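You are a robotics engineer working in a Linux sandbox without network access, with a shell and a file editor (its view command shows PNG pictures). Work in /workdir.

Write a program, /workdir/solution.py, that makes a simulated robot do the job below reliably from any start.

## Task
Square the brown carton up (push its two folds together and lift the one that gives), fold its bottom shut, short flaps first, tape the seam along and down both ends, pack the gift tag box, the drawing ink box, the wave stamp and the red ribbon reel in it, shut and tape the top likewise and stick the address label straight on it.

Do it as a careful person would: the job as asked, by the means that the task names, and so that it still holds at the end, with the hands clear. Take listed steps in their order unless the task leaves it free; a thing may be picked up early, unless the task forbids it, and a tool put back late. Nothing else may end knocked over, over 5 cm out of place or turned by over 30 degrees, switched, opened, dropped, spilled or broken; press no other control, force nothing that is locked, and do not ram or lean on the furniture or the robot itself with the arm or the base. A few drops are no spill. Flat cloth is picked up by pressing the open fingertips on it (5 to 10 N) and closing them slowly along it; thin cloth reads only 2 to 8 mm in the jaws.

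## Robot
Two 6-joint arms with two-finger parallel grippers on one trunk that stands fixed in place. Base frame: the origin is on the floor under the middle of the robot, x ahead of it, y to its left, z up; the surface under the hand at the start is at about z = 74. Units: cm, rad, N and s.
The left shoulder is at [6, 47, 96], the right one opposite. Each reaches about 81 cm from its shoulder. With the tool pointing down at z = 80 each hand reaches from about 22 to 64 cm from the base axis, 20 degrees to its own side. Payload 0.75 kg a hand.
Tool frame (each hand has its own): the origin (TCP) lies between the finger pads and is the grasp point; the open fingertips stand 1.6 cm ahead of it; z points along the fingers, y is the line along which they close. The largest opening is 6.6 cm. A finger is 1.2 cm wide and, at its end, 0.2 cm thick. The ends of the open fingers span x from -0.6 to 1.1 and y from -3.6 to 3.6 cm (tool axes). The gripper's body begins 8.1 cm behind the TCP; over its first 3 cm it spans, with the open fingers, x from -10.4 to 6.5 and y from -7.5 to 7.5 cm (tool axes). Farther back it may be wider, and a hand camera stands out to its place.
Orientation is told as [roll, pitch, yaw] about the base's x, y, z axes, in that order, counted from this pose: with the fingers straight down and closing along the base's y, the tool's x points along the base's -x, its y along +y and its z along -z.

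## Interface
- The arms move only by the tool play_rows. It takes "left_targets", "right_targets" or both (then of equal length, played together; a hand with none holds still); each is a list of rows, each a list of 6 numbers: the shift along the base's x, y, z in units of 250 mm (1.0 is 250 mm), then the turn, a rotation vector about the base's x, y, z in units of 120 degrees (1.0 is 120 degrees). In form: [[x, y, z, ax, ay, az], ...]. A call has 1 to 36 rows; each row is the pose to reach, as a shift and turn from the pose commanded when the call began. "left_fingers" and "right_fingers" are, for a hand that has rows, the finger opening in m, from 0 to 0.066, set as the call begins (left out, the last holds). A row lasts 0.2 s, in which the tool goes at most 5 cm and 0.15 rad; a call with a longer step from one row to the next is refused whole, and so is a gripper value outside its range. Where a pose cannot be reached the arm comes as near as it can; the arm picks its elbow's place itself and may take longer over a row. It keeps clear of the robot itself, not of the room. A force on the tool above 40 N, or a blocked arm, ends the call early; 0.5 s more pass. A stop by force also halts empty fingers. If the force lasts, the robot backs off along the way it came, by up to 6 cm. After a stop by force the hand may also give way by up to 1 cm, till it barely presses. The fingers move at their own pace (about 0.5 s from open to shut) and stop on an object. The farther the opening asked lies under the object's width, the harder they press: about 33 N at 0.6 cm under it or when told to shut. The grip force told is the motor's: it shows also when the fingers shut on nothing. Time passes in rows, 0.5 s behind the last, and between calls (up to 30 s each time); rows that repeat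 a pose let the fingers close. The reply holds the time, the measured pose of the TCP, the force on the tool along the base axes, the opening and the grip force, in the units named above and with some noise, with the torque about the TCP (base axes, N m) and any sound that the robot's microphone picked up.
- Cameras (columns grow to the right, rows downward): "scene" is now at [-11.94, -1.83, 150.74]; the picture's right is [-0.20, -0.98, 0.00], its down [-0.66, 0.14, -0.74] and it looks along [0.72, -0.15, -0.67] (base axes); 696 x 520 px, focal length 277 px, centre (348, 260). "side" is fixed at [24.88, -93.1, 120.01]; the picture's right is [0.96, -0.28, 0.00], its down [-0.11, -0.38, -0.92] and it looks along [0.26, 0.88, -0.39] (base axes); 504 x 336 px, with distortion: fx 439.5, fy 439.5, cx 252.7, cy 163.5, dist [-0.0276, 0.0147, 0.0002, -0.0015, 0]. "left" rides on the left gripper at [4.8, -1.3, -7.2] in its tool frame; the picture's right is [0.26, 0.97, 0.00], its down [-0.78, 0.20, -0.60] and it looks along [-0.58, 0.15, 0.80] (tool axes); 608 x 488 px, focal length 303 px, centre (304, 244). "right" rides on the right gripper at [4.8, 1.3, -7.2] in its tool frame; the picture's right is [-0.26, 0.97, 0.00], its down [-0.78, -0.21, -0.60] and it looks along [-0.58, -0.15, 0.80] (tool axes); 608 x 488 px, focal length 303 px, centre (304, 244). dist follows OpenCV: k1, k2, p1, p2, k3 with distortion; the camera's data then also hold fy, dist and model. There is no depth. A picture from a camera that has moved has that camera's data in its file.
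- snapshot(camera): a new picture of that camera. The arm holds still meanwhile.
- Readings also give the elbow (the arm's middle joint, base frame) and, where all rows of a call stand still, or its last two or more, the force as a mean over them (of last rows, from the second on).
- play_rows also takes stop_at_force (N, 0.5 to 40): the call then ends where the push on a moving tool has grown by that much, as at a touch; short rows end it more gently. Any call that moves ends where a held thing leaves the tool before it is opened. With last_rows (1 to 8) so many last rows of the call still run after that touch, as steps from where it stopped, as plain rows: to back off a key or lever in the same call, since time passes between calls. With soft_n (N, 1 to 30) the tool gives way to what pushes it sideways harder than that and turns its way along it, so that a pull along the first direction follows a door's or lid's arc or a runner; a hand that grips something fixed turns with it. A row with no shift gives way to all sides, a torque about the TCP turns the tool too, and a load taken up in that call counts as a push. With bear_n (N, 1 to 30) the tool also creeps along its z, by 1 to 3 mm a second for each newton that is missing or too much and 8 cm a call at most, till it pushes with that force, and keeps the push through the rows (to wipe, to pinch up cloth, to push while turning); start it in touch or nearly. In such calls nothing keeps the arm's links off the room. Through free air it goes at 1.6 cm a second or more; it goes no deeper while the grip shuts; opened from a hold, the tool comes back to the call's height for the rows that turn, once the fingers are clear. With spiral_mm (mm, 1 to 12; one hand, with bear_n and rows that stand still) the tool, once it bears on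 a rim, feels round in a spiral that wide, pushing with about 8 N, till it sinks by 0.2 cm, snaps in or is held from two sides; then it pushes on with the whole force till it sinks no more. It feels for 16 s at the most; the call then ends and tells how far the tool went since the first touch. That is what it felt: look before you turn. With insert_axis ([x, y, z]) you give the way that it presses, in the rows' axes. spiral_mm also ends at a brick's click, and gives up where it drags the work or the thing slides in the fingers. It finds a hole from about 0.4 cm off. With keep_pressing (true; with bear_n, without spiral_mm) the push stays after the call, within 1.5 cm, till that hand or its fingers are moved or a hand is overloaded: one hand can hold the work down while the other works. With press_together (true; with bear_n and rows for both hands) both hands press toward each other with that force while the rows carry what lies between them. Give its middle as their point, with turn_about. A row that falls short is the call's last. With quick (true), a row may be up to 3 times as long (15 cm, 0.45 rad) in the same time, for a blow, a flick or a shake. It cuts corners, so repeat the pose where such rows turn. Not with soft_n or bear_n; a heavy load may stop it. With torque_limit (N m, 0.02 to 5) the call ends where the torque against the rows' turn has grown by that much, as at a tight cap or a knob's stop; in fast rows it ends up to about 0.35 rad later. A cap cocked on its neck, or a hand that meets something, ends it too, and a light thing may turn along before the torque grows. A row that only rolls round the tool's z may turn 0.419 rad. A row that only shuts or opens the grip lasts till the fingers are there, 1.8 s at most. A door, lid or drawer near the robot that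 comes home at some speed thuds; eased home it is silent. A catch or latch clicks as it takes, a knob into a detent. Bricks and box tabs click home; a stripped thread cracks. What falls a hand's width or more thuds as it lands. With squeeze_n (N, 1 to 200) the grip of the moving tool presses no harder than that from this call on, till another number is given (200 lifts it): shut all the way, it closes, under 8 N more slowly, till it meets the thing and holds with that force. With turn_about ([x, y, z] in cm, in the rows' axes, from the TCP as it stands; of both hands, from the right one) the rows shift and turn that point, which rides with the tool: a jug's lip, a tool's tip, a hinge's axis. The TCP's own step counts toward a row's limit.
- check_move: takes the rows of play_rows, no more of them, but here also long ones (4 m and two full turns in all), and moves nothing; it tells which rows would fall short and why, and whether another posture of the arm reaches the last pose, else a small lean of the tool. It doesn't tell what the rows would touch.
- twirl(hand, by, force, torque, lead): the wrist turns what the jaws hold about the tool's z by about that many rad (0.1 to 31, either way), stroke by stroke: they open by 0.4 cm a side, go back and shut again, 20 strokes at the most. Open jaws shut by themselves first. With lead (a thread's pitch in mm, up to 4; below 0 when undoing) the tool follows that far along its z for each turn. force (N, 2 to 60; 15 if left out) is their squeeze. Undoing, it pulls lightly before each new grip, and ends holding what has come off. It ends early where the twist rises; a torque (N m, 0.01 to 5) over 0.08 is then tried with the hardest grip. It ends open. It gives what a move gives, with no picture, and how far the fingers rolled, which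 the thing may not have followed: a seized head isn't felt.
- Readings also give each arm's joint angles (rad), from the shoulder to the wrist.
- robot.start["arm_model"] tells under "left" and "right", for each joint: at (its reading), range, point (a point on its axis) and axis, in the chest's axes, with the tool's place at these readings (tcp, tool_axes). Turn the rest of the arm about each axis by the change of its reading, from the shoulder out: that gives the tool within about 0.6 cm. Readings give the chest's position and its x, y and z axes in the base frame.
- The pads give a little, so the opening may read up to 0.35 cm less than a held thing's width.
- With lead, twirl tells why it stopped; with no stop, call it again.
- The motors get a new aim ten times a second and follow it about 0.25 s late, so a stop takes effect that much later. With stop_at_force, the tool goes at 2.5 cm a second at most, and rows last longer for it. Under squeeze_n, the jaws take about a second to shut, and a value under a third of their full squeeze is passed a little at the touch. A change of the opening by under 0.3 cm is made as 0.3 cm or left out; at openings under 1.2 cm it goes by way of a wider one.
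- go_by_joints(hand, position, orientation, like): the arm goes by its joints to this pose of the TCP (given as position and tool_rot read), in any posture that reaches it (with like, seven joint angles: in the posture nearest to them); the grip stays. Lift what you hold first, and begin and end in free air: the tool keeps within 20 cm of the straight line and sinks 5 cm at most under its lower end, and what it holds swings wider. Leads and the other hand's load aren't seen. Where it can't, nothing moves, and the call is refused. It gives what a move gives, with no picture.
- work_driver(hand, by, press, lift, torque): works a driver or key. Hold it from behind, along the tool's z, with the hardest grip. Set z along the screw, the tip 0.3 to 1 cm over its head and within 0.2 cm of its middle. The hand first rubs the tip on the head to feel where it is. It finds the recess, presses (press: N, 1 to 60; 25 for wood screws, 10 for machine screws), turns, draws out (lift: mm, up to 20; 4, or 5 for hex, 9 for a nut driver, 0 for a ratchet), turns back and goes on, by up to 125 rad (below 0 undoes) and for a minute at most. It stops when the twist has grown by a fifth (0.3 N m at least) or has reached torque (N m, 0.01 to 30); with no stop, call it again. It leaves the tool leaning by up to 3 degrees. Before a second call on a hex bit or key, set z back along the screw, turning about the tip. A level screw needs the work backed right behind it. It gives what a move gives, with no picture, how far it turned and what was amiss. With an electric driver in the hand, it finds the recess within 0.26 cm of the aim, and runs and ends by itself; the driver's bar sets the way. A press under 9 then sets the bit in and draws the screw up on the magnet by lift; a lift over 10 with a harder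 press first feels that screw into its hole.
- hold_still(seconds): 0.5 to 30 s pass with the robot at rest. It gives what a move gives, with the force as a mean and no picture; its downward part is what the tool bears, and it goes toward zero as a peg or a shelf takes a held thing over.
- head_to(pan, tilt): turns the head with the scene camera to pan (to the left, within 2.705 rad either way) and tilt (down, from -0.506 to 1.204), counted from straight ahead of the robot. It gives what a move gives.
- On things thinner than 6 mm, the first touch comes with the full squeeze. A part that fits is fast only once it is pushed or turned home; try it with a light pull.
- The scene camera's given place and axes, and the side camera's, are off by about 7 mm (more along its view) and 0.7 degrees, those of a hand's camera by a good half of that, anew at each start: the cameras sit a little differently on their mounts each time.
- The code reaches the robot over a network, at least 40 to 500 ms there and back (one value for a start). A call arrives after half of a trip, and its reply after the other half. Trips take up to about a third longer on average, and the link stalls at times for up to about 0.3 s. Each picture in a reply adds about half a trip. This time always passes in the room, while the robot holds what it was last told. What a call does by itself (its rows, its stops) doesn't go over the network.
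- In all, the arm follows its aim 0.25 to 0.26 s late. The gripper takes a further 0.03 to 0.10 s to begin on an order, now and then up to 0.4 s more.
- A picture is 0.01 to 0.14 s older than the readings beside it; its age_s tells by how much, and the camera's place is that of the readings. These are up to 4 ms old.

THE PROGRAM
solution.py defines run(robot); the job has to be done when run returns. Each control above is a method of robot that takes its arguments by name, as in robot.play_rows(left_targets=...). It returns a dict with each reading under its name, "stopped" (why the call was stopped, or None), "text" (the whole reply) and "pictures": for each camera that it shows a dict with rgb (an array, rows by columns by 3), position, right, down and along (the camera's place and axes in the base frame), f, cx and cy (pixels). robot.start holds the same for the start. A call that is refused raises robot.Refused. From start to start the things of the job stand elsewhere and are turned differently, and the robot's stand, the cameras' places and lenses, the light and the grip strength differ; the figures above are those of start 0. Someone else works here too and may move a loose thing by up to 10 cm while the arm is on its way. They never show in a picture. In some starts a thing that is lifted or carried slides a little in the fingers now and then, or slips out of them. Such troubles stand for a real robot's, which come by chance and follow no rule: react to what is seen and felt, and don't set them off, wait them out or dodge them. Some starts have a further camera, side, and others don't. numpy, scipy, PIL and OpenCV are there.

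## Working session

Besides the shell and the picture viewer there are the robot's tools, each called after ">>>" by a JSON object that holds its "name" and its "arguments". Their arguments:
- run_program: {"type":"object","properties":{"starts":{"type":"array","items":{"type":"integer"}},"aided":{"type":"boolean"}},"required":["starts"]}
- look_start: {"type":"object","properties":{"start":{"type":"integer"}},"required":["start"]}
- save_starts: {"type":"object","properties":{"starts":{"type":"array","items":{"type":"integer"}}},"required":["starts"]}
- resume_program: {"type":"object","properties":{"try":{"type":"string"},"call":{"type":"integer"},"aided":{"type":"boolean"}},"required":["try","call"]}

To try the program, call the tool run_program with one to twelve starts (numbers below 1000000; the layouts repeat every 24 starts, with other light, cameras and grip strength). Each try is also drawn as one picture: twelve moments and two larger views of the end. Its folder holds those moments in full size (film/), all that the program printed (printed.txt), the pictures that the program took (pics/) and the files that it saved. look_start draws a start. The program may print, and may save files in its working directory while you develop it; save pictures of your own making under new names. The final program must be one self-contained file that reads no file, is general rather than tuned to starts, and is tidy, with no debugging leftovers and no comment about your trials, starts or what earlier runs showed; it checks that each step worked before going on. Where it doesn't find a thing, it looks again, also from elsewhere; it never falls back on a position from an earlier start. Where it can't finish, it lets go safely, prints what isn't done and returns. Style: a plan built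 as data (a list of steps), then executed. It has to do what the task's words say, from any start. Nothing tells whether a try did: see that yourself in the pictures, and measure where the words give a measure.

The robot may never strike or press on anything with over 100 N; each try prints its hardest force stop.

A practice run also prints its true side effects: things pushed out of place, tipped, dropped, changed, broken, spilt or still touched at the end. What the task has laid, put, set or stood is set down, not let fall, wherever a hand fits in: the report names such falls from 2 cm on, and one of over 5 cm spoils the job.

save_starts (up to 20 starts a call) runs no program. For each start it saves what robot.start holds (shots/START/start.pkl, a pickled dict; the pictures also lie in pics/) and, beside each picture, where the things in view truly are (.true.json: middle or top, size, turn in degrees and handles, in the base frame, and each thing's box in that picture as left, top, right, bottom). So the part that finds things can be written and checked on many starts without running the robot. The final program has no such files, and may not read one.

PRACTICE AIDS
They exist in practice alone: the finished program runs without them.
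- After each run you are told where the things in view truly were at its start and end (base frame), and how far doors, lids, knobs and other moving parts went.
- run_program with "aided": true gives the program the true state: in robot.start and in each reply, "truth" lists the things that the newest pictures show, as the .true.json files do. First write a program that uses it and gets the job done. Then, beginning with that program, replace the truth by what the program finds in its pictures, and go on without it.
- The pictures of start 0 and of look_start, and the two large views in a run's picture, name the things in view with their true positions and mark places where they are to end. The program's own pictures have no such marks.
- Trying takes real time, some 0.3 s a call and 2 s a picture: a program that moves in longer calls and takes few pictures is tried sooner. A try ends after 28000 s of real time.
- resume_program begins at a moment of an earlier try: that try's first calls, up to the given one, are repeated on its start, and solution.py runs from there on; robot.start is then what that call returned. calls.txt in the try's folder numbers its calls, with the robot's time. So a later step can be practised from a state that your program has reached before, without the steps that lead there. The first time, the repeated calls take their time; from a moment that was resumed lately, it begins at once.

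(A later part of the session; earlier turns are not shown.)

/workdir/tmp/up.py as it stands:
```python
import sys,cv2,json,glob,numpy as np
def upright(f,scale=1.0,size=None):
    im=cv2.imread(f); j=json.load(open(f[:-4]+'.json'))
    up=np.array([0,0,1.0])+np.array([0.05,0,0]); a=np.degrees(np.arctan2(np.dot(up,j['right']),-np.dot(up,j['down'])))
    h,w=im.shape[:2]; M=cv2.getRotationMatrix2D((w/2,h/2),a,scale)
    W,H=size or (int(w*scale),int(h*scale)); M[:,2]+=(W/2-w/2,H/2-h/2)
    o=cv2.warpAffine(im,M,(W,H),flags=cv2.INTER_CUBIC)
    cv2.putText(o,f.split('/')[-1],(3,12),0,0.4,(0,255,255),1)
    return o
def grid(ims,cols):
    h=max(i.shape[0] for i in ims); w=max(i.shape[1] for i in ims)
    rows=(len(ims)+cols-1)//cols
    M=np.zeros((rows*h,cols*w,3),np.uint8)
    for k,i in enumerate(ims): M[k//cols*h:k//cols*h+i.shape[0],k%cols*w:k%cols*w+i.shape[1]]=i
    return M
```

```bash
cd /workdir; cat tmp/lib.py tmp/t8.py tmp/v.py; cat dev/e1.py; sed -n '/^def run/,$p' runs/051_start3/solution.py; echo -------; sed -n '/^def run/,$p' runs/044_start3/solution.py
```

```text
import glob,json,pickle,time,sys
for f in sorted(glob.glob('/workdir/src/*.py')): exec(compile(open(f).read(),f,'exec'))
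np.set_printoptions(precision=2,suppress=True,linewidth=170)
def load(png):
    j=json.load(open(png[:-4]+'.json')); j['rgb']=cv2.imread(png)[...,::-1]; return j
def truth(s):
    T={}
    for f in glob.glob(f'/workdir/shots/{s}/pics/*.true.json'):
        t=json.load(open(f))
        for e in (t if isinstance(t,list) else t.get('things',t)): T[e['name']]=e
    return T
def draw(pic,parts,sc=3,pad=12,size=None,im=None,text=''):
    px=np.vstack([pic.project(p) for _,p in parts]); lo=np.floor(px.min(0)-pad).astype(int); hi=np.ceil(px.max(0)+pad).astype(int)
    if size:
        m=(lo+hi)//2; r=int((hi-lo).max()/2); lo=m-r; hi=m+r; sc=size/(2*r)
    src=(pic.rgb if im is None else np.dstack([im*255]*3))[...,::-1]
    M=np.float32([[sc,0,(-lo[0])*sc],[0,sc,(-lo[1])*sc]]); o=cv2.warpAffine(np.ascontiguousarray(src),M,(size,size) if size else tuple(((hi-lo)*sc).astype(int)),flags=cv2.INTER_CUBIC)
    o=(255*(o.clip(0,255)/255)**.75).astype(np.uint8)
    for n,rows in outline_samples(pic,parts).items():
        P=px[rows[:,0].astype(int)]*(1-rows[:,2:3])+px[rows[:,1].astype(int)]*rows[:,2:3]
        for p in P: cv2.circle(o,tuple(((p-lo)*sc).round().astype(int).tolist()),0 if size and size<200 else 1,(255,0,255),-1)
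    cv2.putText(o,text,(2,11),0,.38,(0,255,255),1)
    return o
def grid(ims,n,f='/workdir/tmp/m.png'):
    h=max(i.shape[0] for i in ims); w=max(i.shape[1] for i in ims)
    ims=[np.pad(i,((0,h-i.shape[0]),(0,w-i.shape[1]),(0,0))) for i in ims]; ims+=[ims[0]*0]*(-len(ims)%n)
    cv2.imwrite(f,np.vstack([np.hstack(ims[i:i+n]) for i in range(0,len(ims),n)]))
exec(open('/workdir/tmp/lib.py').read())
D=[]
for h in ('left','right'):
    for s in range(24):
        st=pickle.load(open(f'shots/{s}/start.pkl','rb')); pic=Picture(st['pictures'][h])
        R=Rotation.from_euler('xyz',st[h+'_tool_rot']).as_matrix()@TOOL_DOWN; p=vec(*st[h+'_position']); D.append((h,s,pic,p,R))
def mk(p,R):
    def shape(v):
        x0,x1,x2,x3,t=v[3:]
        F=np.vstack([cuboid((x0,x1),(3.3,3.5),(1.6,)),cuboid((x2,x3),(3.3,3.3+t),(-1.5,))])
        return [('robot',p+(F*[1,k,1]+v[:3])@R.T) for k in (1,-1)]
    return shape
sh=vec(-.4,.8,-.9,1.6,1.3)
for it in range(4):
    V=np.array([refine(pic,mk(p,R),vec(0,0,0,*sh),(.3,.3,.4,.05,.05,.2,.2,.2),slack=.7).values for h,s,pic,p,R in D])
    m=np.median(V,0); sh=m[3:]; sh[:4]+=V[:,0].mean(); print(V.mean(0),V.std(0))
F=[refine(pic,mk(p,R),vec(0,0,0,*sh),(.3,.3,.4,0,0,0,0,0),slack=.7) for h,s,pic,p,R in D]
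V=np.array([f.values[:3] for f in F]); print(sh,V[:24].mean(0),V[24:].mean(0),V.std(0),np.round([f.edges for f in F],1)); print(np.hstack([V[:6],V[24:30]]))
grid([draw(D[i][2],mk(*D[i][3:])(F[i].values),sc=.9,pad=10) for i in (0,3,9,24,27,33)],2)
import sys,glob
exec(open('/workdir/tmp/up.py').read())
# usage: v.py run cam cols scale [crop x0,y0,x1,y1|-] [first] [last] [step]
run=sorted(glob.glob('/workdir/runs/*'))[-1] if sys.argv[1]=='l' else glob.glob('/workdir/runs/%03d_*'%int(sys.argv[1]))[0]
fs=sorted(f for c in sys.argv[2].split(',') for f in glob.glob(f'{run}/pics/*_{c}.png'))
fs=[f for f in fs if not f.split('/')[-1].startswith('000')]
if len(sys.argv)>6: fs=eval('fs['+sys.argv[6]+']') if ':' in sys.argv[6] else [fs[int(i)] for i in sys.argv[6].split(',')]
sc=float(sys.argv[4]); ims=[]
for f in fs:
    im=cv2.imread(f)
    if 'left' in f.split('/')[-1] or 'right' in f.split('/')[-1]: im=cv2.rotate(im,cv2.ROTATE_180)
    if len(sys.argv)>5 and sys.argv[5]!='-':
        c=list(map(int,sys.argv[5].split(','))); im=im[c[1]:c[3],c[0]:c[2]]
    im=cv2.resize(im,None,fx=sc,fy=sc,interpolation=cv2.INTER_CUBIC if sc>1 else cv2.INTER_AREA)
    im=(255*(im/255.)**0.75).astype(np.uint8)
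    cv2.putText(im,f.split('/')[-1][:-4],(3,12),0,0.4,(0,255,255),1); ims.append(im)
M=grid(ims,int(sys.argv[3])); cv2.imwrite('/workdir/tmp/m.png',M); print(run,len(ims),M.shape)
def lab(g,tag,cams=('side',)):
    T={}
    for c in cams:
        g.snap(c); T.update(g.truth)
    print(f'[{g.t}]',tag,*[(v['centre'],v['yaw'],v['tilt'],v['foot_top_z']) for k,v in T.items() if 'address' in k],'L',r2(g.p['left']),r2(g.F['left'],0),'R',r2(g.p['right']),r2(g.F['right'],0))
def run(robot):
    g=Rig(robot)
    c,K,th=carton(g,say='')
    g.move(left=(g.des['left'][0]+V(0,12,12),None),push={'left':0*Z},v=8)
    p,R=g.mem['gunhome']; g.mem['gun']=1
    transit(g,zs=96,right=(p+Z*6,R)); g.move(right=(p+Z*.8,R),v=5,push={'right':0*Z}); g.grip('right',5); g.mem['gun']=0; g.move(right=(p-R[:,2]*8+Z*2,R))
    transit(g,zs=96,right=(V(38,-35,104),aim(20,10)))
    L=V(64.1,14.3,81.5); az=5; e=hd(az)
    R=aim(az,70,-90); p=L-e*5.9+Z*.2
    gbj(g,'left',p-e*10+Z*16,R,V(0,0,0,0,-1,0)); g.move(left=(p-e*6+Z*1,R),fingers={'left':3}); g.settle('left')
    g.move(left=(p,R),v=5); g.settle('left')
    g.grip('left',0)
    g.move(left=[(p-e*3,R),(p-e*7+Z,R),(p-e*11+Z*6,R),(p-e*11+Z*20,R)],v=6); lab(g,'up')
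    e=K[:,0]*np.sign(K[0,0]); d=np.cross(Z,e); az=azof(e); top=c+Z*5.25
    R=aim(az,70,-90); t=top+d*2.5-e*4.3
    at=lambda z,s=0: tip(t+Z*z+e*s,R)
    g.move(left=at(10,1.5)); g.settle('left'); lab(g,'over',('side','scene'))
    for z,s in ((6,1.5),(4.5,1),(3,.5),(1.5,.1),(.6,0)):
        g.move(left=at(z,s),v=4,hold=1); lab(g,f'z{z}')
    Rr=aim(azof(d)-20,40); q=top+d*2.5+e*2
    transit(g,zs=95,right=tip(q+Z*3,Rr),fingers={'right':0}); g.settle('right'); g.move(right=tip(q,Rr),v=4,push={'right':-Z*6},hold=3); lab(g,'pressed',('side','scene','right'))
    g.grip('left',1.2); lab(g,'open'); 
    g.move(left=at(1,-2),v=3); lab(g,'out2'); g.move(left=at(1.5,-6),v=4); lab(g,'out6',('side','scene','right'))
    g.move(right=tip(q-e*7,Rr),v=4); lab(g,'wiped',('side','right'))
    g.move(right=tip(q-e*7+Z*8,Rr),push={'right':0*Z}); lab(g,'end',('side','scene','right'))
def run(robot):
    g=Rig(robot)
    c,K,th=carton(g,say='start')
    s=-K[:,0]; az=azof(s); d=-K[:,1]; far=c-s*10.35+Z*5.25; near=far+s*20.7
    off=np.zeros(3); W=Z*4.4
    def go(r,lean,f=None,**k): g.move(right=gunat(g,r+off,gunframe(az,lean)),push=None if f is None else {'right':W+f},**k)
    def st(tag,o=far,k=.8):
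        H,G=gunpose(g,('scene','side')); r=H+G@ROLLER-o; print(g.t,tag,'rol',r2([r@s,r@d,r[2]]),'lean',round(math.degrees(math.atan2(-G[:,0]@s,-G[2,0]))),'F',r2([g.F['right']@s,g.F['right']@d,g.F['right'][2]],0)); off[:]-=d*(r@d)*k; return r
    go(far-s*3-Z*5,0,v=8); g.settle('right'); r=st('before')
    go(far-s*1.2-Z*5,0,s*10,v=3,hold=3); st('touch')
    go(far-s*1.2-Z*2.5,5,v=3); st('up1')
    go(far-s*1.2+Z*.3,10,v=3); st('up2')
    go(far-s*.85+Z*1.2,15,s*6,v=3); st('corner'); go(far+Z*1.2,20,s*3-Z*6,v=3); st('corner2')
    go(far+Z*1.2+s*5,25,s*2-Z*7,v=3); st('top'); carton(g,say='')
    g.move(left=(g.des['left'][0]+Z*3,None),push={'left':0*Z},v=8); flaps(g,'left up')
    R=aim(azof(-d)+25,55); P=c+Z*5.25+d*5.6
    g.move(left=tip(P+Z*3,R),fingers={'left':0}); g.settle('left'); g.move(left=tip(P,R),push={'left':-Z*10},v=4)
    go(far+Z*1.2+s*12,35,v=4); st('mid',near)
    go(near+Z*1.2-s*3,45,v=4); st('mid2',near)
    go(near+Z*1.2,48,v=4); st('edge',near)
    go(near+Z*.85+s*1.2,50,s*1-Z*4,v=3); st('c1',near); go(near+s*1.4-Z*.3,52,-Z*1,v=3); st('c2',near)
    go(near+s*1.2-Z*.5,55,-s*9,v=3); st('c3',near); g.snap('side')
    go(near+s*1.2-Z*2.5,58,v=3); st('down1',near); g.snap('side')
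    go(near+s*1.2-Z*6,58,v=3); st('down2',near); carton(g,say=''); g.snap('side')
    for l in (48,42,36,30): go(near+s*1.2-Z*6,l,v=3,w=.3); st(f'lean {l}',near)
    go(near+s*6-Z*5,30,0*Z,v=5); g.shift('right',(0,0,12)); g.snap('side')
-------
def run(robot):
    g=Rig(robot)
    c,K,th=carton(g,say='start')
    pairfold(g,c,-K[:,1],7.175,5.07,lh=25)
    c,K,th=carton(g,say='long')
    g.move(right=(g.des['right'][0]+V(0,-10,10),None))
    R=aim(azof(K[:,0])-28,45); P=c-K[:,0]*4+Z*5.25
    transit(g,left=tip(P+Z*7,R),fingers={'left':6.6}); g.settle('left')
    g.move(left=tip(P,R),v=4,push={'left':-Z*8},hold=2); flaps(g,'held')
    g.jmove(right=(V(40,-58,96),aim(0,20)))
    take_gun(g); g.mem['gun']=True; g.note(); g.snap('right')
    c,K,th=carton(g,say='gun')
    s=-K[:,0]; az=azof(s); far=c-s*10.35+Z*5.25; d=-K[:,1]
    transit(g,zs=82,right=gunat(g,far-s*3-Z*5-d*16,gunframe(az,4)),v=10); hold_gun(g,*inhand(g,'up',('scene','side'))); g.note()
    g.snap('right'); g.snap('side')
```

```bash
cd /workdir; ls runs | tr '\n' ' '; for r in 014 017 023; do echo "--- $r"; sed -n '/^def run/,$p' runs/${r}_start3/solution.py; done
```

```text
003_start9 004_start9 005_start9 006_start9 007_start16 008_start3 009_start11 009_start9 010_start3 011_start3 012_start3 013_start3 014_start3 015_start3 016_start3 017_start3 018_start3 019_start3 020_start3 021_start3 022_start3 023_start3 024_start3 025_start3 026_start3 027_start3 028_start3 029_start3 030_start3 031_start3 032_start3 033_start3 034_start3 035_start3 036_start3 037_start3 038_start3 039_start3 040_start3 041_start3 042_start3 043_start3 044_start3 045_start3 046_start3 047_start3 048_start3 049_start3 050_start3 051_start3 052_start3 053_start3 054_start3 055_start3 056_start3 057_start3 058_start3 059_start3 060_start3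 061_start3 062_start3 063_start3 --- 014
def run(robot):
    g=Rig(robot)
    def ang():
        g.snap('scene'); t=g.truth
        return [t[k]['now'] for k in ('brown carton left wall',) if k in t], [t[k].get('tilt') for k in ('brown carton',) if k in t]
    def where():
        g.snap('scene'); t=g.truth['brown carton back wall']; u=unit(V(*t['centre'])*V(1,1,0)-V(*t['pivot'])*V(1,1,0))
        C=V(*t['pivot']); return C,C+34*u,u
    C,A,u=where(); az=math.degrees(math.atan2(u[1],u[0]))
    RL=aim(az+180,31,-90); RR=aim(az,32,-90)
    Z=V(0,0,1); first=True
    for w in (1.3,1.6,1.9,1.0,2.2):
        pl=tip(A+u*1.2,RL)[0]; pr=tip(C-u*(1.5+w/2),RR)[0]; pl[2]=pr[2]=77.3
        if first: g.jmove(left=(pl+6*Z,RL),right=(pr+6*Z,RR),fingers={'left':0,'right':w})
        first=False
        g.move(left=(pl,None),right=(pr,None),v=5,fingers={'left':0,'right':w},push={'left':0*Z,'right':0*Z})
        pl[2]=75.5; pr[2]=75.6+w*.26
        g.move(left=(pl,None),right=(pr,None),v=2,push={'left':-1*Z,'right':-2*Z},hold=1); g.say('table')
        g.move(left=(pl-u*1.2,None),right=(pr+u*1.6,None),v=2,push={'left':-u*3,'right':u*3-Z},hold=1)
        g.move(left=g.des['left'],right=g.des['right'],hold=8,push={'left':-u*17,'right':u*17}); a=ang(); g.say(f'{w} {a}'); g.snap('right'); g.snap('side')
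        g.move(left=g.des['left'],right=(g.des['right'][0]+Z*1.2,None),v=2,hold=2); a=ang(); g.say(f'   {a}',['right'])
        if a[0][0]>4: return
        g.move(left=g.des['left'],right=(g.des['right'][0]-Z*1.2,None),v=2,push={'left':0*Z,'right':0*Z})
        C,A,u=where()
--- 017
def run(robot):
    g=Rig(robot)
    az=113; u=V(math.cos(math.radians(az)),math.sin(math.radians(az)),0)
    B=V(44.3,-13.6,74.35)-u*10; A=B+20*u
    def C(th): th=math.radians(th); return B+14*(-u*math.cos(th)+Z*math.sin(th))
    def off(th): return Z*.3+u*np.interp(th,[20,50,90,140],[1.2,.4,-.5,-1.2])
    R=aim(az,50,-90)
    g.move(right=[(C(20)-u*5+Z*1.5,None),(C(20)-u*4+Z*1,R)],fingers={'right':2.5},v=6)
    g.move(right=(C(20)+off(20)+Z*.3,R),v=3); g.say(str(wall(g))); g.snap('side')
    def go(ths,f,left=True):
        d=unit(A-C(ths[-1])); kw=dict(left=g.des['left']) if left else {}
        g.move(right=[(C(t)+off(t),None) for t in ths],v=4,push={'right':d*f,**({'left':-u*f*.7} if left else {})},**kw); g.say(f'{ths[-1]} {wall(g)}',['right']); g.snap('side')
    go((20,22),7); go((30,40),6); go((50,60),5); go((70,78),4)
    g.move(left=(g.p['left']+u*1+Z*.5,None),push={'left':0*Z},v=3); print(wall(g))
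    g.move(left=(g.p['left']+u*9+Z*12,None),v=10)
    go((85,90),4,0); go((100,110),4,0); go((120,130),4,0)
    for t in (120,110,100,90,80,70):
        g.move(right=(C(t)+off(t)+unit(C(t)-B)*.7,None),v=4,push={'right':0*Z}); g.say(f'{t} {wall(g)}',['right'])
    g.shift('right',-u*3+Z*5); print(wall(g)); g.snap('side')
--- 023
def run(robot):
    g=Rig(robot)
    c,K,th=carton(g,say='start'); u=-K[:,0]
    A=c+10*u+7*(u*math.cos(math.radians(th))-Z*math.sin(math.radians(th))); B=A-20*u
    def C(th): th=math.radians(th); return B+14*(-u*math.cos(th)+Z*math.sin(th))
    o=g.des['right'][0]-C(130)
    g.move(right=[(C(t)+o,None) for t in (138,146)],v=4,push={'right':unit(A-C(146))*4},hold=5); carton(g,say='over'); g.snap('side')
    g.move(right=[(C(t)+o+unit(C(t)-B)*d,None) for t,d in ((135,.7),(120,1.2),(105,1.5),(90,2),(80,3))],v=6,push={'right':0*Z}); c,K,th=carton(g,say='free')
    g.shift('right',Z*8)
    # pinch the upper bottom flap
    f=K[:,2]; az=math.degrees(math.atan2(f[1],f[0]))
    P=c+K@V(7*math.cos(math.radians(th)),-7.17,-9.3)
    for roll in (90,-90):
        R=aim(az,80,roll); print(ik_all('right',P,R))
    R=best('right',P,[aim(az,80,90),aim(az,80,-90)])
    g.jmove(right=(P-f*6+Z*8,R),fingers={'right':4}); g.move(right=[(P-f*5,R),(P,R)],v=6); g.say('at'); g.snap('side')
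    g.grip('right',0); g.say('pinch'); carton(g,say='pinched')
    g.shift('right',Z*5,v=5); carton(g,say='lift'); g.snap('side')
    for a in (40,80):
        Q=rv(np.cross(Z,f)*math.radians(a))
        g.move(right=(c+Z*10+Q@(P-c),Q@R),v=8); carton(g,say=f'turn {a}'); g.snap('side')
```

View /workdir/start0/pics/000_scene.png

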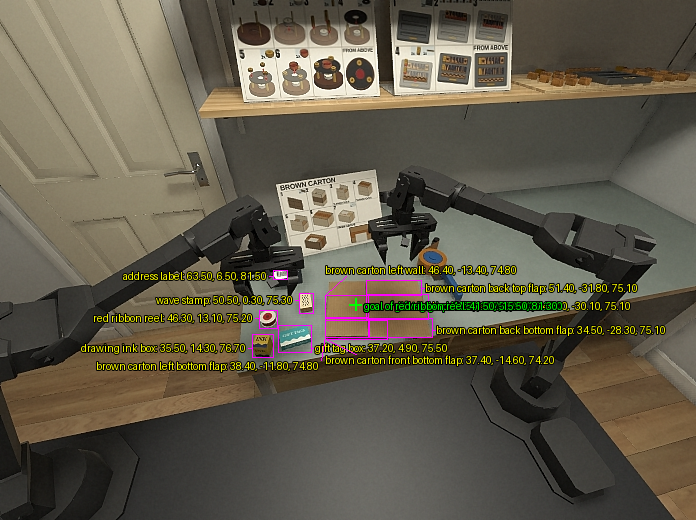

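```bash
cd /workdir; for r in 024 025 026 027 028 029 030 031 032 033 034 035 036 037 038 039 040 041 042 043; do echo "--- $r $(head -c 200 runs/${r}_start3/printed.txt | head -1)"; done; for r in 028 029 043 053 054 055 056; do echo "--- $r"; sed -n '/^def run/,$p' runs/${r}_start3/solution.py; done; cat runs/017_start3/printed.txt | head -30
```

```text
--- 024 resumed from /workdir/runs/023_start3/states.pkl 116.2
--- 025 resumed from /workdir/runs/023_start3/states.pkl 116.2
--- 026 resumed from /workdir/runs/023_start3/states.pkl 116.2
--- 027 resumed from /workdir/runs/023_start3/states.pkl 116.2
--- 028 resumed from /workdir/runs/027_start3/states.pkl 134.0
--- 029 resumed from /workdir/runs/027_start3/states.pkl 129.9
--- 030 resumed from /workdir/runs/023_start3/states.pkl 116.2
--- 031 resumed from /workdir/runs/030_start3/states.pkl 152.5
--- 032 resumed from /workdir/runs/030_start3/states.pkl 152.5
--- 033 resumed from /workdir/runs/030_start3/states.pkl 152.5
--- 034 resumed from /workdir/runs/033_start3/states.pkl 199.0
--- 035 resumed from /workdir/runs/033_start3/states.pkl 199.0
--- 036 resumed from /workdir/runs/033_start3/states.pkl 199.0
--- 037 resumed from /workdir/runs/036_start3/states.pkl 242.5
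--- 038 resumed from /workdir/runs/036_start3/states.pkl 242.5
--- 039 resumed from /workdir/runs/038_start3/states.pkl 285.4
--- 040 resumed from /workdir/runs/038_start3/states.pkl 285.4
--- 041 resumed from /workdir/runs/036_start3/states.pkl 229.9
--- 042 resumed from /workdir/runs/041_start3/states.pkl 308.8
--- 043 resumed from /workdir/runs/036_start3/states.pkl 229.9
--- 028
def run(robot):
    g=Rig(robot)
    for i in range(6):
        g.move(right=(g.des['right'][0]+Z*.8,None),left=(g.des['left'][0]+Z*.8,None),v=3)
        carton(g,say=str(i)); g.say()
    g.snap('side'); g.snap('left'); g.snap('right')
--- 029
def run(robot):
    g=Rig(robot)
    for lt,roll,w in ((80,0,0),(58,0,3),(58,90,0),(70,0,0),(58,0,0)):
        c,K,th=carton(g); u=-K[:,0]; az=azof(u); half=10.35
        RL=aim(az+180,lt,roll); 
        L=lambda z,o: tip(c+Z*z+u*(half+o),RL)
        R=lambda z,o: tip(c+Z*z-u*(half+o),aim(az,90,90))
        g.move(left=L(3,3),right=R(2,2),fingers={'left':w},push={'right':0*Z,'left':0*Z})
        g.move(left=L(2,.6),right=R(2,.3),v=4)
        g.move(left=L(2,.3),right=R(2,.3),push={'right':u*4,'left':-u*4},hold=4); carton(g,say=f'sq {lt} {roll} {w}')
        g.move(left=L(4.5,.3),right=R(4.5,.3),v=4); carton(g,say='up'); g.say()
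        g.move(left=L(2,.3),right=R(2,.3),v=4)
        g.move(left=L(2,2),right=R(2,2),push={'right':0*Z,'left':0*Z})
--- 043
def run(robot):
    g=Rig(robot)
    c,K,th=carton(g,say='start')
    swing(g,c,K,1,(43,-9.5),-29-azof(K[:,0]))
    c,K,th=carton(g)
    pairfold(g,c,-K[:,1],7.175,5.07,lh=25)
    c,K,th=carton(g,say='long')
    g.move(right=(g.des['right'][0]+V(0,-10,10),None))
    R=aim(azof(K[:,0])-28,45); P=c-K[:,0]*4+Z*5.25
    transit(g,left=tip(P+Z*7,R),fingers={'left':6.6}); g.settle('left')
    g.move(left=tip(P,R),v=4,push={'left':-Z*8},hold=2); flaps(g,'held')
    g.jmove(right=(V(40,-58,96),aim(0,20)))
    take_gun(g); g.mem['gun']=True; g.note(); g.snap('right')
    c,K,th=carton(g,say='gun')
    s=-K[:,0]; az=azof(s); far=c-s*10.35+Z*5.25; d=-K[:,1]
    transit(g,zs=82,right=gunat(g,far-s*3-Z*5-d*16,gunframe(az,4)),v=10); hold_gun(g,*inhand(g,'up',('scene','side'))); g.note()
    g.snap('right'); g.snap('side')
--- 053
def run(robot):
    g=Rig(robot)
    c,K,th=carton(g,say='start')
    s=-K[:,0]; az=azof(s)
    g.move(left=(g.des['left'][0]+V(0,6,8),None),push={'left':0*Z},v=8)
    p,R=g.mem['gunhome']
    g.move(right=gunat(g,V(40,-36,96),gunframe(az,20)))
    g.jmove(right=(p+Z*15,R))
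    g.move(right=(p+Z*3,R)); g.move(right=(p+Z*.8,R),v=3,push={'right':0*Z}); g.grip('right',5); g.mem['gun']=False
    g.move(right=[(p-R[:,2]*4,R),(p-R[:,2]*7+Z*8,R)])
    flip(g,c,K,(44,-15),85)
    carton(g,say='end'); g.snap('side')
--- 054
def run(robot):
    g=Rig(robot)
    c,K,th=carton(g,say='start')
    g.jmove(left=(V(35,22,104),aim(0,10)))
    az=azof(-K[:,0]); d=hd(az+90)
    for tag,R,off,zl in (('along',aim(az+90,0),0,79),('across',aim(az,0),0,81),('tilt20',aim(az+90,20),2.6,76.5),('tilt28',aim(az+90,28),3.6,76.5)):
        c,K,th=carton(g)
        p=V(c[0],c[1],0)+d*off
        transit(g,zs=94,right=(p+Z*90,R),fingers={'right':4.5}); g.settle('right')
        for z in np.arange(86,zl-.1,-1.):
            g.move(right=(p+Z*z,R),v=4,hold=1)
            if g.p['right'][2]-z>.9: break
            if z<82 and 'tilt' in tag: carton(g,say=f'{tag} {r2(g.p["right"]-c)}')
        g.say(tag,('right',)); carton(g,say=tag); g.snap('side')
        g.move(right=(p+Z*95,R))
--- 055
def run(robot):
    g=Rig(robot)
    c,K,th=carton(g,say='start')
    sg=1;hz=4.68
    n=-K[:,0]*sg; H=c-n*10.17+Z*hz
    R=aim(azof(K[:,0])+90,8)
    at=lambda w,z: tip(H+n*(w/2-.2-max(0,w-4.5))+Z*z+hd(azof(K[:,0])+90)*1.2,R)
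    g.move(left=(g.des['left'][0]+V(0,12,8),None))
    transit(g,zs=H[2]+9,right=at(5.5,6),fingers={'right':5.5})
    for z,T in ((-.3,1),(-.3,10),(-.3,30),(-1.3,2),(-1.3,30),(-2.2,2),(-2.2,30)):
        g.move(right=at(4.5,z),v=6,fingers={'right':4.5}); g.read(robot.hold_still(seconds=T)); flaps(g,f'in {z} {T}')
        g.move(right=at(4.5,4),v=8,hold=3); flaps(g,'   out')
    g.read(robot.hold_still(seconds=30)); flaps(g,'later')
--- 056
def run(robot):
    g=Rig(robot)
    c,K,th=carton(g,say='start')
    az=azof(-K[:,0]); d=hd(az+90); e=hd(az)
    R=aim(az-90,0); P=c+d*7.175+Z*10.2-e*3
    R=aim(az,0)@Ry(rd(-30))
    print(R[:,2])
    transit(g,left=(P+Z*5,R),fingers={'left':3}); g.settle('left'); g.move(left=(P,R),v=6); g.grip('left',0); carton(g,say='pinched')
    n=e; H=c-n*10.17+Z*4.68-d*2
    R=aim(az,0)@Rx(rd(20))@Rz(rd(0)); R=aim(az+90,20,90)
    transit(g,zs=H[2]+9,right=arc(H,n,R,0,5,2.5),fingers={'right':0})
    g.move(right=[arc(H,n,R,a,4) for a in (0,20,40,60,80,92)],v=5); flaps(g,'90','top'); carton(g,say='')
    up=tip(H+n*3+Z*5,R)
    g.move(right=up,hold=2); flaps(g,'out','top')
    for z,r,T in ((.2,3.5,10),(.2,3.5,30),(-1.3,3.3,2),(-1.3,3.3,30),(-2.2,2.8,2),(-2.2,2.8,30)):
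        g.move(right=[tip(H+n*3.3+Z*2,R),tip(H+n*r+Z*z,R)],v=6); g.read(robot.hold_still(seconds=T)); flaps(g,f'in {z} {T}','top')
        g.move(right=up,v=8,hold=3); flaps(g,'   out','top')
    g.read(robot.hold_still(seconds=30)); flaps(g,'later','top'); g.snap('side')
resumed from /workdir/runs/015_start3/states.pkl 70.3
[74.5] (21.4, [([44.2, -13.4, 74.2], -67.0, 0)]) L p[40.2, -3.3, 75.8] d[0.3, 0.3, -0.2] F[-3.0, 5.0, 2.0] w0.0 R p[53.7, -37.0, 79.9] d[0.9, -3.2, 0.1] F[10.0, -10.0, 0.0] w2.45
[75.6] 22 (22.7, [([44.2, -13.3, 74.2], -67.0, 0)]) R p[53.8, -36.7, 80.2] d[0.9, -3.0, 0.3] F[8.0, -14.0, 2.0] w2.42
[77.5] 40 (43.3, [([44.3, -13.4, 74.2], -67.0, 0)]) R p[52.9, -34.3, 84.4] d[0.8, -2.2, 0.7] F[10.0, -10.0, 5.0] w2.47
[79.4] 60 (66.7, [([44.4, -13.4, 74.2], -66.0, 0)]) R p[51.5, -30.1, 87.7] d[0.6, -1.0, 0.9] F[7.0, -6.0, 9.0] w2.54
[81.3] 78 (78.8, [([44.4, -13.5, 74.3], -66.0, 0)]) R p[50.3, -27.5, 88.7] d[0.9, -1.8, 0.3] F[10.0, -7.0, 4.0] w2.47
(84.5, [([44.4, -13.5, 74.2], -66.0, 0)])
[86.3] 90 (99.6, [([44.3, -13.4, 74.2], -66.0, 0)]) R p[48.2, -22.7, 88.8] d[-0.2, 0.5, 0.2] F[8.0, 1.0, 3.0] w2.54
[88.2] 110 (117.3, [([44.1, -13.2, 74.2], -67.0, 0)]) R p[46.2, -18.8, 87.6] d[-0.5, 0.3, -0.2] F[6.0, 0.0, -0.0] w2.52
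[90.1] 130 (134.3, [([43.8, -12.3, 74.2], -66.0, 0)]) R p[44.5, -15.1, 85.4] d[-0.6, 0.4, 0.0] F[1.0, -0.0, 3.0] w2.5
[91.6] 120 (119.6, [([43.5, -11.4, 74.2], -66.0, 0)]) R p[45.3, -17.1, 87.0] d[-0.4, -0.2, -0.4] F[0.0, 0.0, -3.0] w2.5
[93.0] 110 (107.2, [([43.3, -11.0, 74.2], -65.0, 0)]) R p[46.5, -19.0, 88.2] d[-0.0, -0.1, -0.3] F[0.0, 1.0, -3.0] w2.5
[94.5] 100 (97.2, [([43.3, -11.0, 74.2], -65.0, 0)]) R p[47.4, -21.1, 88.9] d[-0.1, -0.1, -0.2] F[1.0, -0.0, -3.0] w2.5
[95.9] 90 (79.4, [([43.3, -11.0, 74.2], -65.0, 0)]) R p[48.4, -23.3, 89.5] d[0.0, -0.0, 0.1] F[-2.0, 0.0, -0.0] w2.5
[97.1] 80 (77.1, [([43.3, -11.0, 74.2], -65.0, 0)]) R p[49.3, -25.5, 89.3] d[-0.1, -0.1, 0.2] F[-5.0, -1.0, 1.0] w2.5
[98.4] 70 (77.1, [([43.3, -11.0, 74.2], -65.0, 0)]) R p[50.2, -27.5, 88.5] d[-0.0, -0.0, 0.0] F[-6.0, 0.0, 0.0] w2.5
(77.1, [([43.3, -11.0, 74.2], -65.0, 0)])
```

```bash
cd /workdir; for r in 015 030 033 036 041 057 058 059 060; do echo "--- $r"; sed -n '/^def run/,$p' runs/${r}_start3/solution.py; done; for r in 030 033 036; do cut -c1-170 runs/${r}_start3/printed.txt | head -14; done
```

```text
--- 015
def run(robot):
    g=Rig(robot)
    def ang():
        g.snap('scene'); t=g.truth
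        return [t[k]['now'] for k in ('brown carton left wall','brown carton right wall') if k in t][:1], [(t[k]['centre'],t[k].get('tilt')) for k in ('brown carton',) if k in t]
    u=V(math.cos(math.radians(113)),math.sin(math.radians(113)),0)
    p0=g.p['right'].copy(); th0=math.radians(5.8)
    def at(th,r=14):
        th=math.radians(th); return p0+r*(-u*math.cos(th)+Z*math.sin(th))-14*(-u*math.cos(th0)+Z*math.sin(th0))
    pl=g.p['left'].copy()
    for ths,f in (((10,15),8),((20,25,30),4),((35,40,45),2),((50,55,60),1)):
        g.move(right=[(at(t),None) for t in ths],left=(pl,None),v=3,push={'left':-u*f,'right':u*f}); g.say(f'{ths[-1]} {ang()}'); g.snap('side')
    for ths in ((55,50),(45,40),(35,30),(25,20),(15,10)):
        g.move(right=[(at(t,14.5),None) for t in ths],left=(pl,None),v=3,push={'left':-u*0,'right':u*0}); g.say(f'{ths[-1]} {ang()}'); g.snap('side')
    for i in range(3):
        robot.hold_still(seconds=5); print(ang())
--- 030
def run(robot):
    g=Rig(robot)
    c,K,th=carton(g,say='start')
    turn(g,c,-K[:,0],10.6,90,86.1,f=4,lt=78,to=(44,-12))
    c,K,th=carton(g,say='end'); g.snap('side')
    g.move(**{h:raised(g,h,*g.des[h],101) for h in HANDS})
--- 033
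def run(robot):
    g=Rig(robot)
    c,K,th=carton(g,say='start')
    n={'right':-K[:,0],'left':K[:,0]}; H={h:c-n[h]*10.17+Z*4.68 for h in n}
    R={h:aim(azof(n[h]),52) for h in n}
    def at(As,**k): return {h:[arc(H[h],n[h],R[h],a,**k) for a in As] for h in n}
    transit(g,**{h:arc(H[h],n[h],R[h],0,5,3) for h in n},fingers={'right':6.6,'left':6.6})
    cur=0
    for a,dw in ((30,0),(60,0),(90,0),(90,4)):
        g.move(**at(np.linspace(cur,a,6)),v=6,hold=1+dw*5); flaps(g,f'at {a} dw {dw}')
        g.move(**at(np.linspace(a,cur,5),o=1)); flaps(g,'  back')
    g.move(**at([0]*30,o=1),hold=30); flaps(g,'later'); carton(g,say='end')
--- 036
def run(robot):
    g=Rig(robot)
    c,K,th=carton(g,say='start')
    g.move(left=(g.des['left'][0]+V(-3,14,12),None))
    for sg in (1,-1):
        peg(g,c,K,sg); c,K,th=carton(g,say='pegged')
    swing(g,c,K,1,(43,-8),0-azof(K[:,0]))
    c,K,th=carton(g,say='swung')
    pairfold(g,c,-K[:,1],7.175,5.07)
    c,K,th=carton(g,say='long')
    g.move(right=(g.des['right'][0]+V(0,-10,10),None))
    R=aim(azof(K[:,0])-32,45); P=c-K[:,0]*4+Z*5.25
    transit(g,left=tip(P+Z*7,R),fingers={'left':6.6})
    g.move(left=tip(P,R),v=4,push={'left':-Z*10},hold=2); flaps(g,'held'); g.say()
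    c,K,th=carton(g,('scene','side'),say='held')
    g.move(right=(V(45,-50,100),aim(20,20)))
    take_gun(g); g.mem['gun']=True; g.note()
--- 041
def run(robot):
    g=Rig(robot)
    c,K,th=carton(g,say='start')
    swing(g,c,K,1,(42.5,-8),-19-azof(K[:,0]))
    c,K,th=carton(g)
    pairfold(g,c,-K[:,1],7.175,5.07)
    c,K,th=carton(g)
    g.move(right=(g.des['right'][0]+V(0,-10,10),None))
    R=aim(azof(K[:,0])-28,45); P=c-K[:,0]*4+Z*5.25
    transit(g,left=tip(P+Z*7,R),fingers={'left':6.6}); g.settle('left')
    g.move(left=tip(P,R),v=4,push={'left':-Z*10},hold=2); flaps(g,'held')
    g.jmove(right=(V(40,-58,96),aim(0,20)))
    take_gun(g); g.mem['gun']=True; g.note()
    c,K,th=carton(g,say='gun')
    s=-K[:,0]; az=azof(s); far=c-s*10.35+Z*5.25
    G=gunframe(az,4)
    p,R=gunat(g,far-s*3-Z*5+V(0,-16,0),G)
    transit(g,zs=82,right=(p,R),v=10); hold_gun(g,*inhand(g,'up',('scene','side')))
    def go(r,lean,**k): g.move(right=gunat(g,r,gunframe(az,lean)),**k)
    def st(tag):
        r=roller(g); print(tag,'roller-far',r2(r-far),'F',r2(g.F['right'],0),'d',r2(g.p['right']-g.des['right'][0]),[k for k in g.truth if 'tape' in k and 'gun' not in k]); g.snap('side')
    go(far-s*3-Z*5,4,v=8); g.settle('right'); st('before')
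    go(far-s*1.2-Z*5,4,v=3,push={'right':Z*5+s*4},hold=3); st('touch'); carton(g,say='')
    go(far-s*1.2-Z*2.5,7,v=3); st('up1')
    go(far-s*1.2,13,v=3); st('up2'); carton(g,say='')
    go(far-s*.85+Z*.85,17,v=3,push={'right':Z*1+s*3}); go(far+Z*1.2,20,v=3,push={'right':-Z*1+s*1}); st('corner')
    go(far+Z*1.2+s*5,25,v=3); st('top'); carton(g,say='')
--- 057
def run(robot):
    g=Rig(robot)
    c,K,th=carton(g,say='start')
    swing(g,c,K,1,(44,-13),-70-azof(-K[:,0]))
    c,K,th=carton(g,say='swung')
    pairfold(g,c,K[:,0],10.17,4.68,F=2)
    c,K,th=carton(g,say='folded')
    sg=-1;hz=4.68
    n=-K[:,0]*sg; H=c-n*10.17+Z*hz
    R=aim(azof(-K[:,0])+90,8)
    at=lambda w,z: tip(H+n*(w/2-.2-max(0,w-4.5))+Z*z+hd(azof(-K[:,0])+90)*1.2,R)
    g.move(left=(g.des['left'][0]+V(0,12,8),None))
    transit(g,zs=H[2]+9,right=at(5.5,6),fingers={'right':5.5})
    for z,T in ((.2,1),(.2,10),(.2,30),(-1.,2),(-1.,30),(-2.,2),(-2.,30)):
        g.move(right=at(4.5,z),v=6,fingers={'right':4.5}); g.read(robot.hold_still(seconds=T)); flaps(g,f'in {z} {T}','top')
        g.move(right=at(4.5,4),v=8,hold=3); flaps(g,'   out','top')
    g.read(robot.hold_still(seconds=30)); flaps(g,'later','top'); carton(g,say='')
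--- 058
def run(robot):
    g=Rig(robot)
    c,K,th=carton(g,say='start')
    swing(g,c,K,1,(45,-27),-10-azof(-K[:,0]))
    g.jmove(right=(V(38,-40,106),aim(0,10)))
    for n,a,b,rho,dz in (('gift tag box',3.2,3,15,0),('wave stamp',-3.2,3,-15,1),('drawing ink box',-.3,3.2,0,2),('red ribbon reel',0,-3.2,0,2)):
        pick(g,'left',n,depth=1.8); place(g,'left',n,(41,0),-40 if 'ink' in n or 'reel' in n else -80,depth=1.8)
        transit(g,zs=95,left=(V(35,22,104),aim(0,10)))
        pick(g,'right',n); pack(g,n,a,b,rho,dz)
    g.snap('right')
--- 059
def run(robot):
    g=Rig(robot)
    c,K,th=carton(g,say='start')
    spread(g,c,-K[:,1])
    transit(g,zs=95,left=(V(35,22,104),aim(0,10)))
    for tilt,rho,a,b in ((22,0,0,2.8),(22,25,4.5,2.8),(22,-25,-4.5,2.8),(22,0,0,-2.8)):
        c,K,th=carton(g); e=K[:,0]*np.sign(K[0,0]); d=np.cross(Z,e)*np.sign(b)
        R=rv(np.cross(-Z,e)*rd(rho))@aim(azof(d),tilt)
        p=V(c[0],c[1],0)+e*a+d*abs(b)
        transit(g,zs=94,right=(p+Z*92,R),fingers={'right':5}); g.settle('right'); g.move(right=(p+Z*82,R),v=8); g.settle('right')
        g.move(right=(p+Z*77.2,R),v=4,hold=1); g.say(f'{tilt} {rho}',('right',)); carton(g,say=''); g.snap('side')
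        g.move(right=(p+Z*95,R))
--- 060
def run(robot):
    g=Rig(robot)
    L=V(64.1,14.3,81.5); az=5; e=hd(az)
    R=aim(az,70,-90); p=L-e*4.6
    transit(g,zs=80,right=(V(38,-35,104),aim(20,10)))
    transit(g,zs=80,left=(p-e*6+Z*1,R),fingers={'left':3}); g.settle('left')
    lab(g,'before',('left','scene','side'))
    g.move(left=(p,R),v=5); g.settle('left'); lab(g,'at')
    g.grip('left',0); lab(g,'shut')
    g.shift('left',-e*3,v=4); lab(g,'pull')
    g.shift('left',-e*4+Z*1,v=4); lab(g,'pull',('left','side'))
    g.shift('left',-e*4+Z*5,v=4); lab(g,'pull',('left','side'))
    g.shift('left',Z*10,v=8); lab(g,'up',('left','side','scene'))
resumed from /workdir/runs/023_start3/states.pkl 116.2
[116.2] start c [42.7, -11.3, 81.4] ex [0.26, -0.96, 0.0] ez [0.96, 0.26, 0.0] th 87 {bb: 2, bt: 0, fb: 1, ft: 0, lb: 0, lt: 0, rb: 0} res 0.06
[136.2] touch c [42.6, -10.7, 81.4] ex [0.26, -0.96, -0.0] ez [0.96, 0.26, 0.0] th 88 {bb: 2, bt: 0, fb: 1, lb: 0, lt: 0, rb: 0, rt: 0} res 0.06
[138.1] squeezed c [43.0, -11.0, 81.4] ex [0.24, -0.97, -0.0] ez [0.97, 0.24, -0.0] th 88 {bb: 2, bt: 0, fb: 1, lb: 0, lt: 0, rb: 0, rt: 0} res 0.07
[138.1]  L p[40.0, 0.9, 83.6] d[0.5, 0.4, 0.1] F[-7.0, 11.0, 4.0] w0.0 R p[46.7, -23.3, 83.5] d[0.7, -0.3, 0.4] F[4.0, -8.0, 2.0] w6.55
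[140.4] lifted c [43.0, -11.1, 89.7] ex [0.26, -0.97, 0.0] ez [0.97, 0.26, -0.0] th 91 {bb: 2, bt: 0, fb: 1, lb: 0, lt: 0, rb: 0, rt: 0} res 0.07
[142.9] half c [43.0, -11.3, 90.0] ex [0.25, -0.97, 0.0] ez [0.69, 0.18, -0.7] th 92 {bb: 2, bt: 0, lb: 0, lt: 0, rb: 0, rt: 0} res 0.05
[145.4] turned c [42.8, -11.3, 89.9] ex [0.27, -0.96, 0.01] ez [0.02, -0.0, -1.0] th 90 {bb: 2, bt: 0, fb: 1, ft: 0, lb: 0, lt: 0, rb: 0} res 0.04
[147.3] down c [44.2, -12.1, 86.1] ex [0.26, -0.96, -0.0] ez [-0.0, 0.0, -1.0] th 90 {bb: 2, bt: 1, fb: 1, ft: 0, lb: 0, lt: 0, rb: 0} res 0.07
[147.3]  L p[42.8, 0.3, 87.2] d[0.3, 0.1, 1.0] F[-6.0, 10.0, 7.0] w0.0 R p[49.8, -23.7, 86.8] d[0.8, -0.4, 0.9] F[-3.0, -7.0, 7.0] w6.5
[150.0] end c [43.8, -11.7, 86.1] ex [0.27, -0.96, -0.0] ez [-0.0, 0.0, -1.0] th 90 {bb: 2, bt: 1, ft: 0, lb: 0, lt: 0, rb: 0} res 0.04
resumed from /workdir/runs/030_start3/states.pkl 152.5
[152.5] start c [43.8, -11.7, 86.1] ex [0.27, -0.96, -0.0] ez [0.0, 0.0, -1.0] th 90 {bb: 2, bt: 1, fb: 1, lb: 0, lt: 0, rb: 0} res 0.05
[166.8] at 30 dw 0 b1 f1 l26 r13 L [-4.0, 10.0, 3.0] R [3.0, -7.0, 2.0]
[168.4]   back b1 f1 l10 r1 L [4.0, -4.0, -1.0] R [-5.0, -0.0, -0.0]
[170.5] at 60 dw 0 b0 f-2 l60 r37 L [-5.0, 11.0, 5.0] R [4.0, -7.0, 6.0]
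[172.2]   back b0 f-2 l29 r16 L [4.0, -4.0, -1.0] R [-1.0, 0.0, -2.0]
[175.3] at 90 dw 0 b-1 f-2 l88 r94 L [0.0, 2.0, 4.0] R [0.0, 0.0, 6.0]
[176.9]   back b-1 f-2 l45 r47 L [4.0, -4.0, -1.0] R [-0.0, 0.0, -2.0]
[184.0] at 90 dw 4 b-1 f-2 l91 r96 L [-2.0, 2.0, 3.0] R [0.0, 1.0, 4.0]
[185.6]   back b-1 f-2 l52 r55 L [4.0, -4.0, -0.0] R [-0.0, -0.0, -2.0]
[198.8] later b-1 f-2 l52 r55 L [3.0, -3.0, -1.0] R [1.0, 0.0, -1.0]
[198.8] end c [44.0, -11.4, 86.1] ex [0.31, -0.95, 0.0] ez [0.0, 0.0, -1.0] th 87 {bb: -1, fb: -2, lb: 52, lt: 0, rb: 55, rt: 0} res 0.05
resumed from /workdir/runs/033_start3/states.pkl 199.0
[199.0] start c [43.9, -11.4, 86.1] ex [0.31, -0.95, -0.0] ez [-0.0, 0.0, -1.0] th 87 {bb: -1, fb: -2, ft: 1, lb: 52, lt: 0, rb: 55} res 0.05
  stopped: stopped in row 3 (right hand): the held thing left the tool; the commanded pose is now the
[216.6] pegged c [43.4, -12.1, 86.1] ex [0.36, -0.93, 0.0] ez [0.0, 0.0, -1.0] th 88 {bb: -1, bt: 1, fb: -1, ft: 1, lb: 52, rb: 90} res 0.05
[229.9] pegged c [43.3, -11.4, 86.1] ex [0.36, -0.93, -0.0] ez [0.0, 0.0, -1.0] th 87 {bb: -1, bt: 1, fb: -1, lb: 90, lt: 0, rb: 90} res 0.05
[242.4] swung c [42.9, -8.1, 86.1] ex [1.0, -0.0, 0.0] ez [0.0, -0.0, -1.0] th 87 {bb: -1, fb: 1, ft: 0, lb: 89, rb: 90, rt: 0} res 0.07
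[254.0] folded b3 f76 l89 r90 L [-3.0, 4.0, 0.0] R [0.0, 0.0, 4.0]
[255.4] let go b3 f41 l89 r90 L [6.0, -6.0, -1.0] R [4.0, 4.0, -2.0]
[255.4] long c [42.3, -14.0, 86.1] ex [1.0, -0.06, -0.0] ez [-0.0, 0.0, -1.0] th 87 {bb: 3, bt: 0, fb: 41, ft: 2, lb: 89, rb: 90} res 0.05
[264.4] held b67 f37 l90 r90 L [2.0, -7.0, 16.0] R [2.0, 0.0, -2.0]
[264.4]  L p[37.1, -13.6, 92.8] d[-0.3, -0.6, 0.3] F[2.0, -7.0, 16.0] w6.55 R p[43.0, -23.9, 107.5] d[0.2, 0.3, 0.9] F[2.0, 0.0, -2.0] w6.6
[264.4] held c [42.7, -8.4, 86.4] ex [1.0, -0.01, 0.0] ez [-0.0, -0.12, -0.99] th 88 {bb: 67, bt: 16, fb: 37, ft: 1, lb: 90, lt: 1, rb: 90} res 0.04
Traceback (most recent call last):
```

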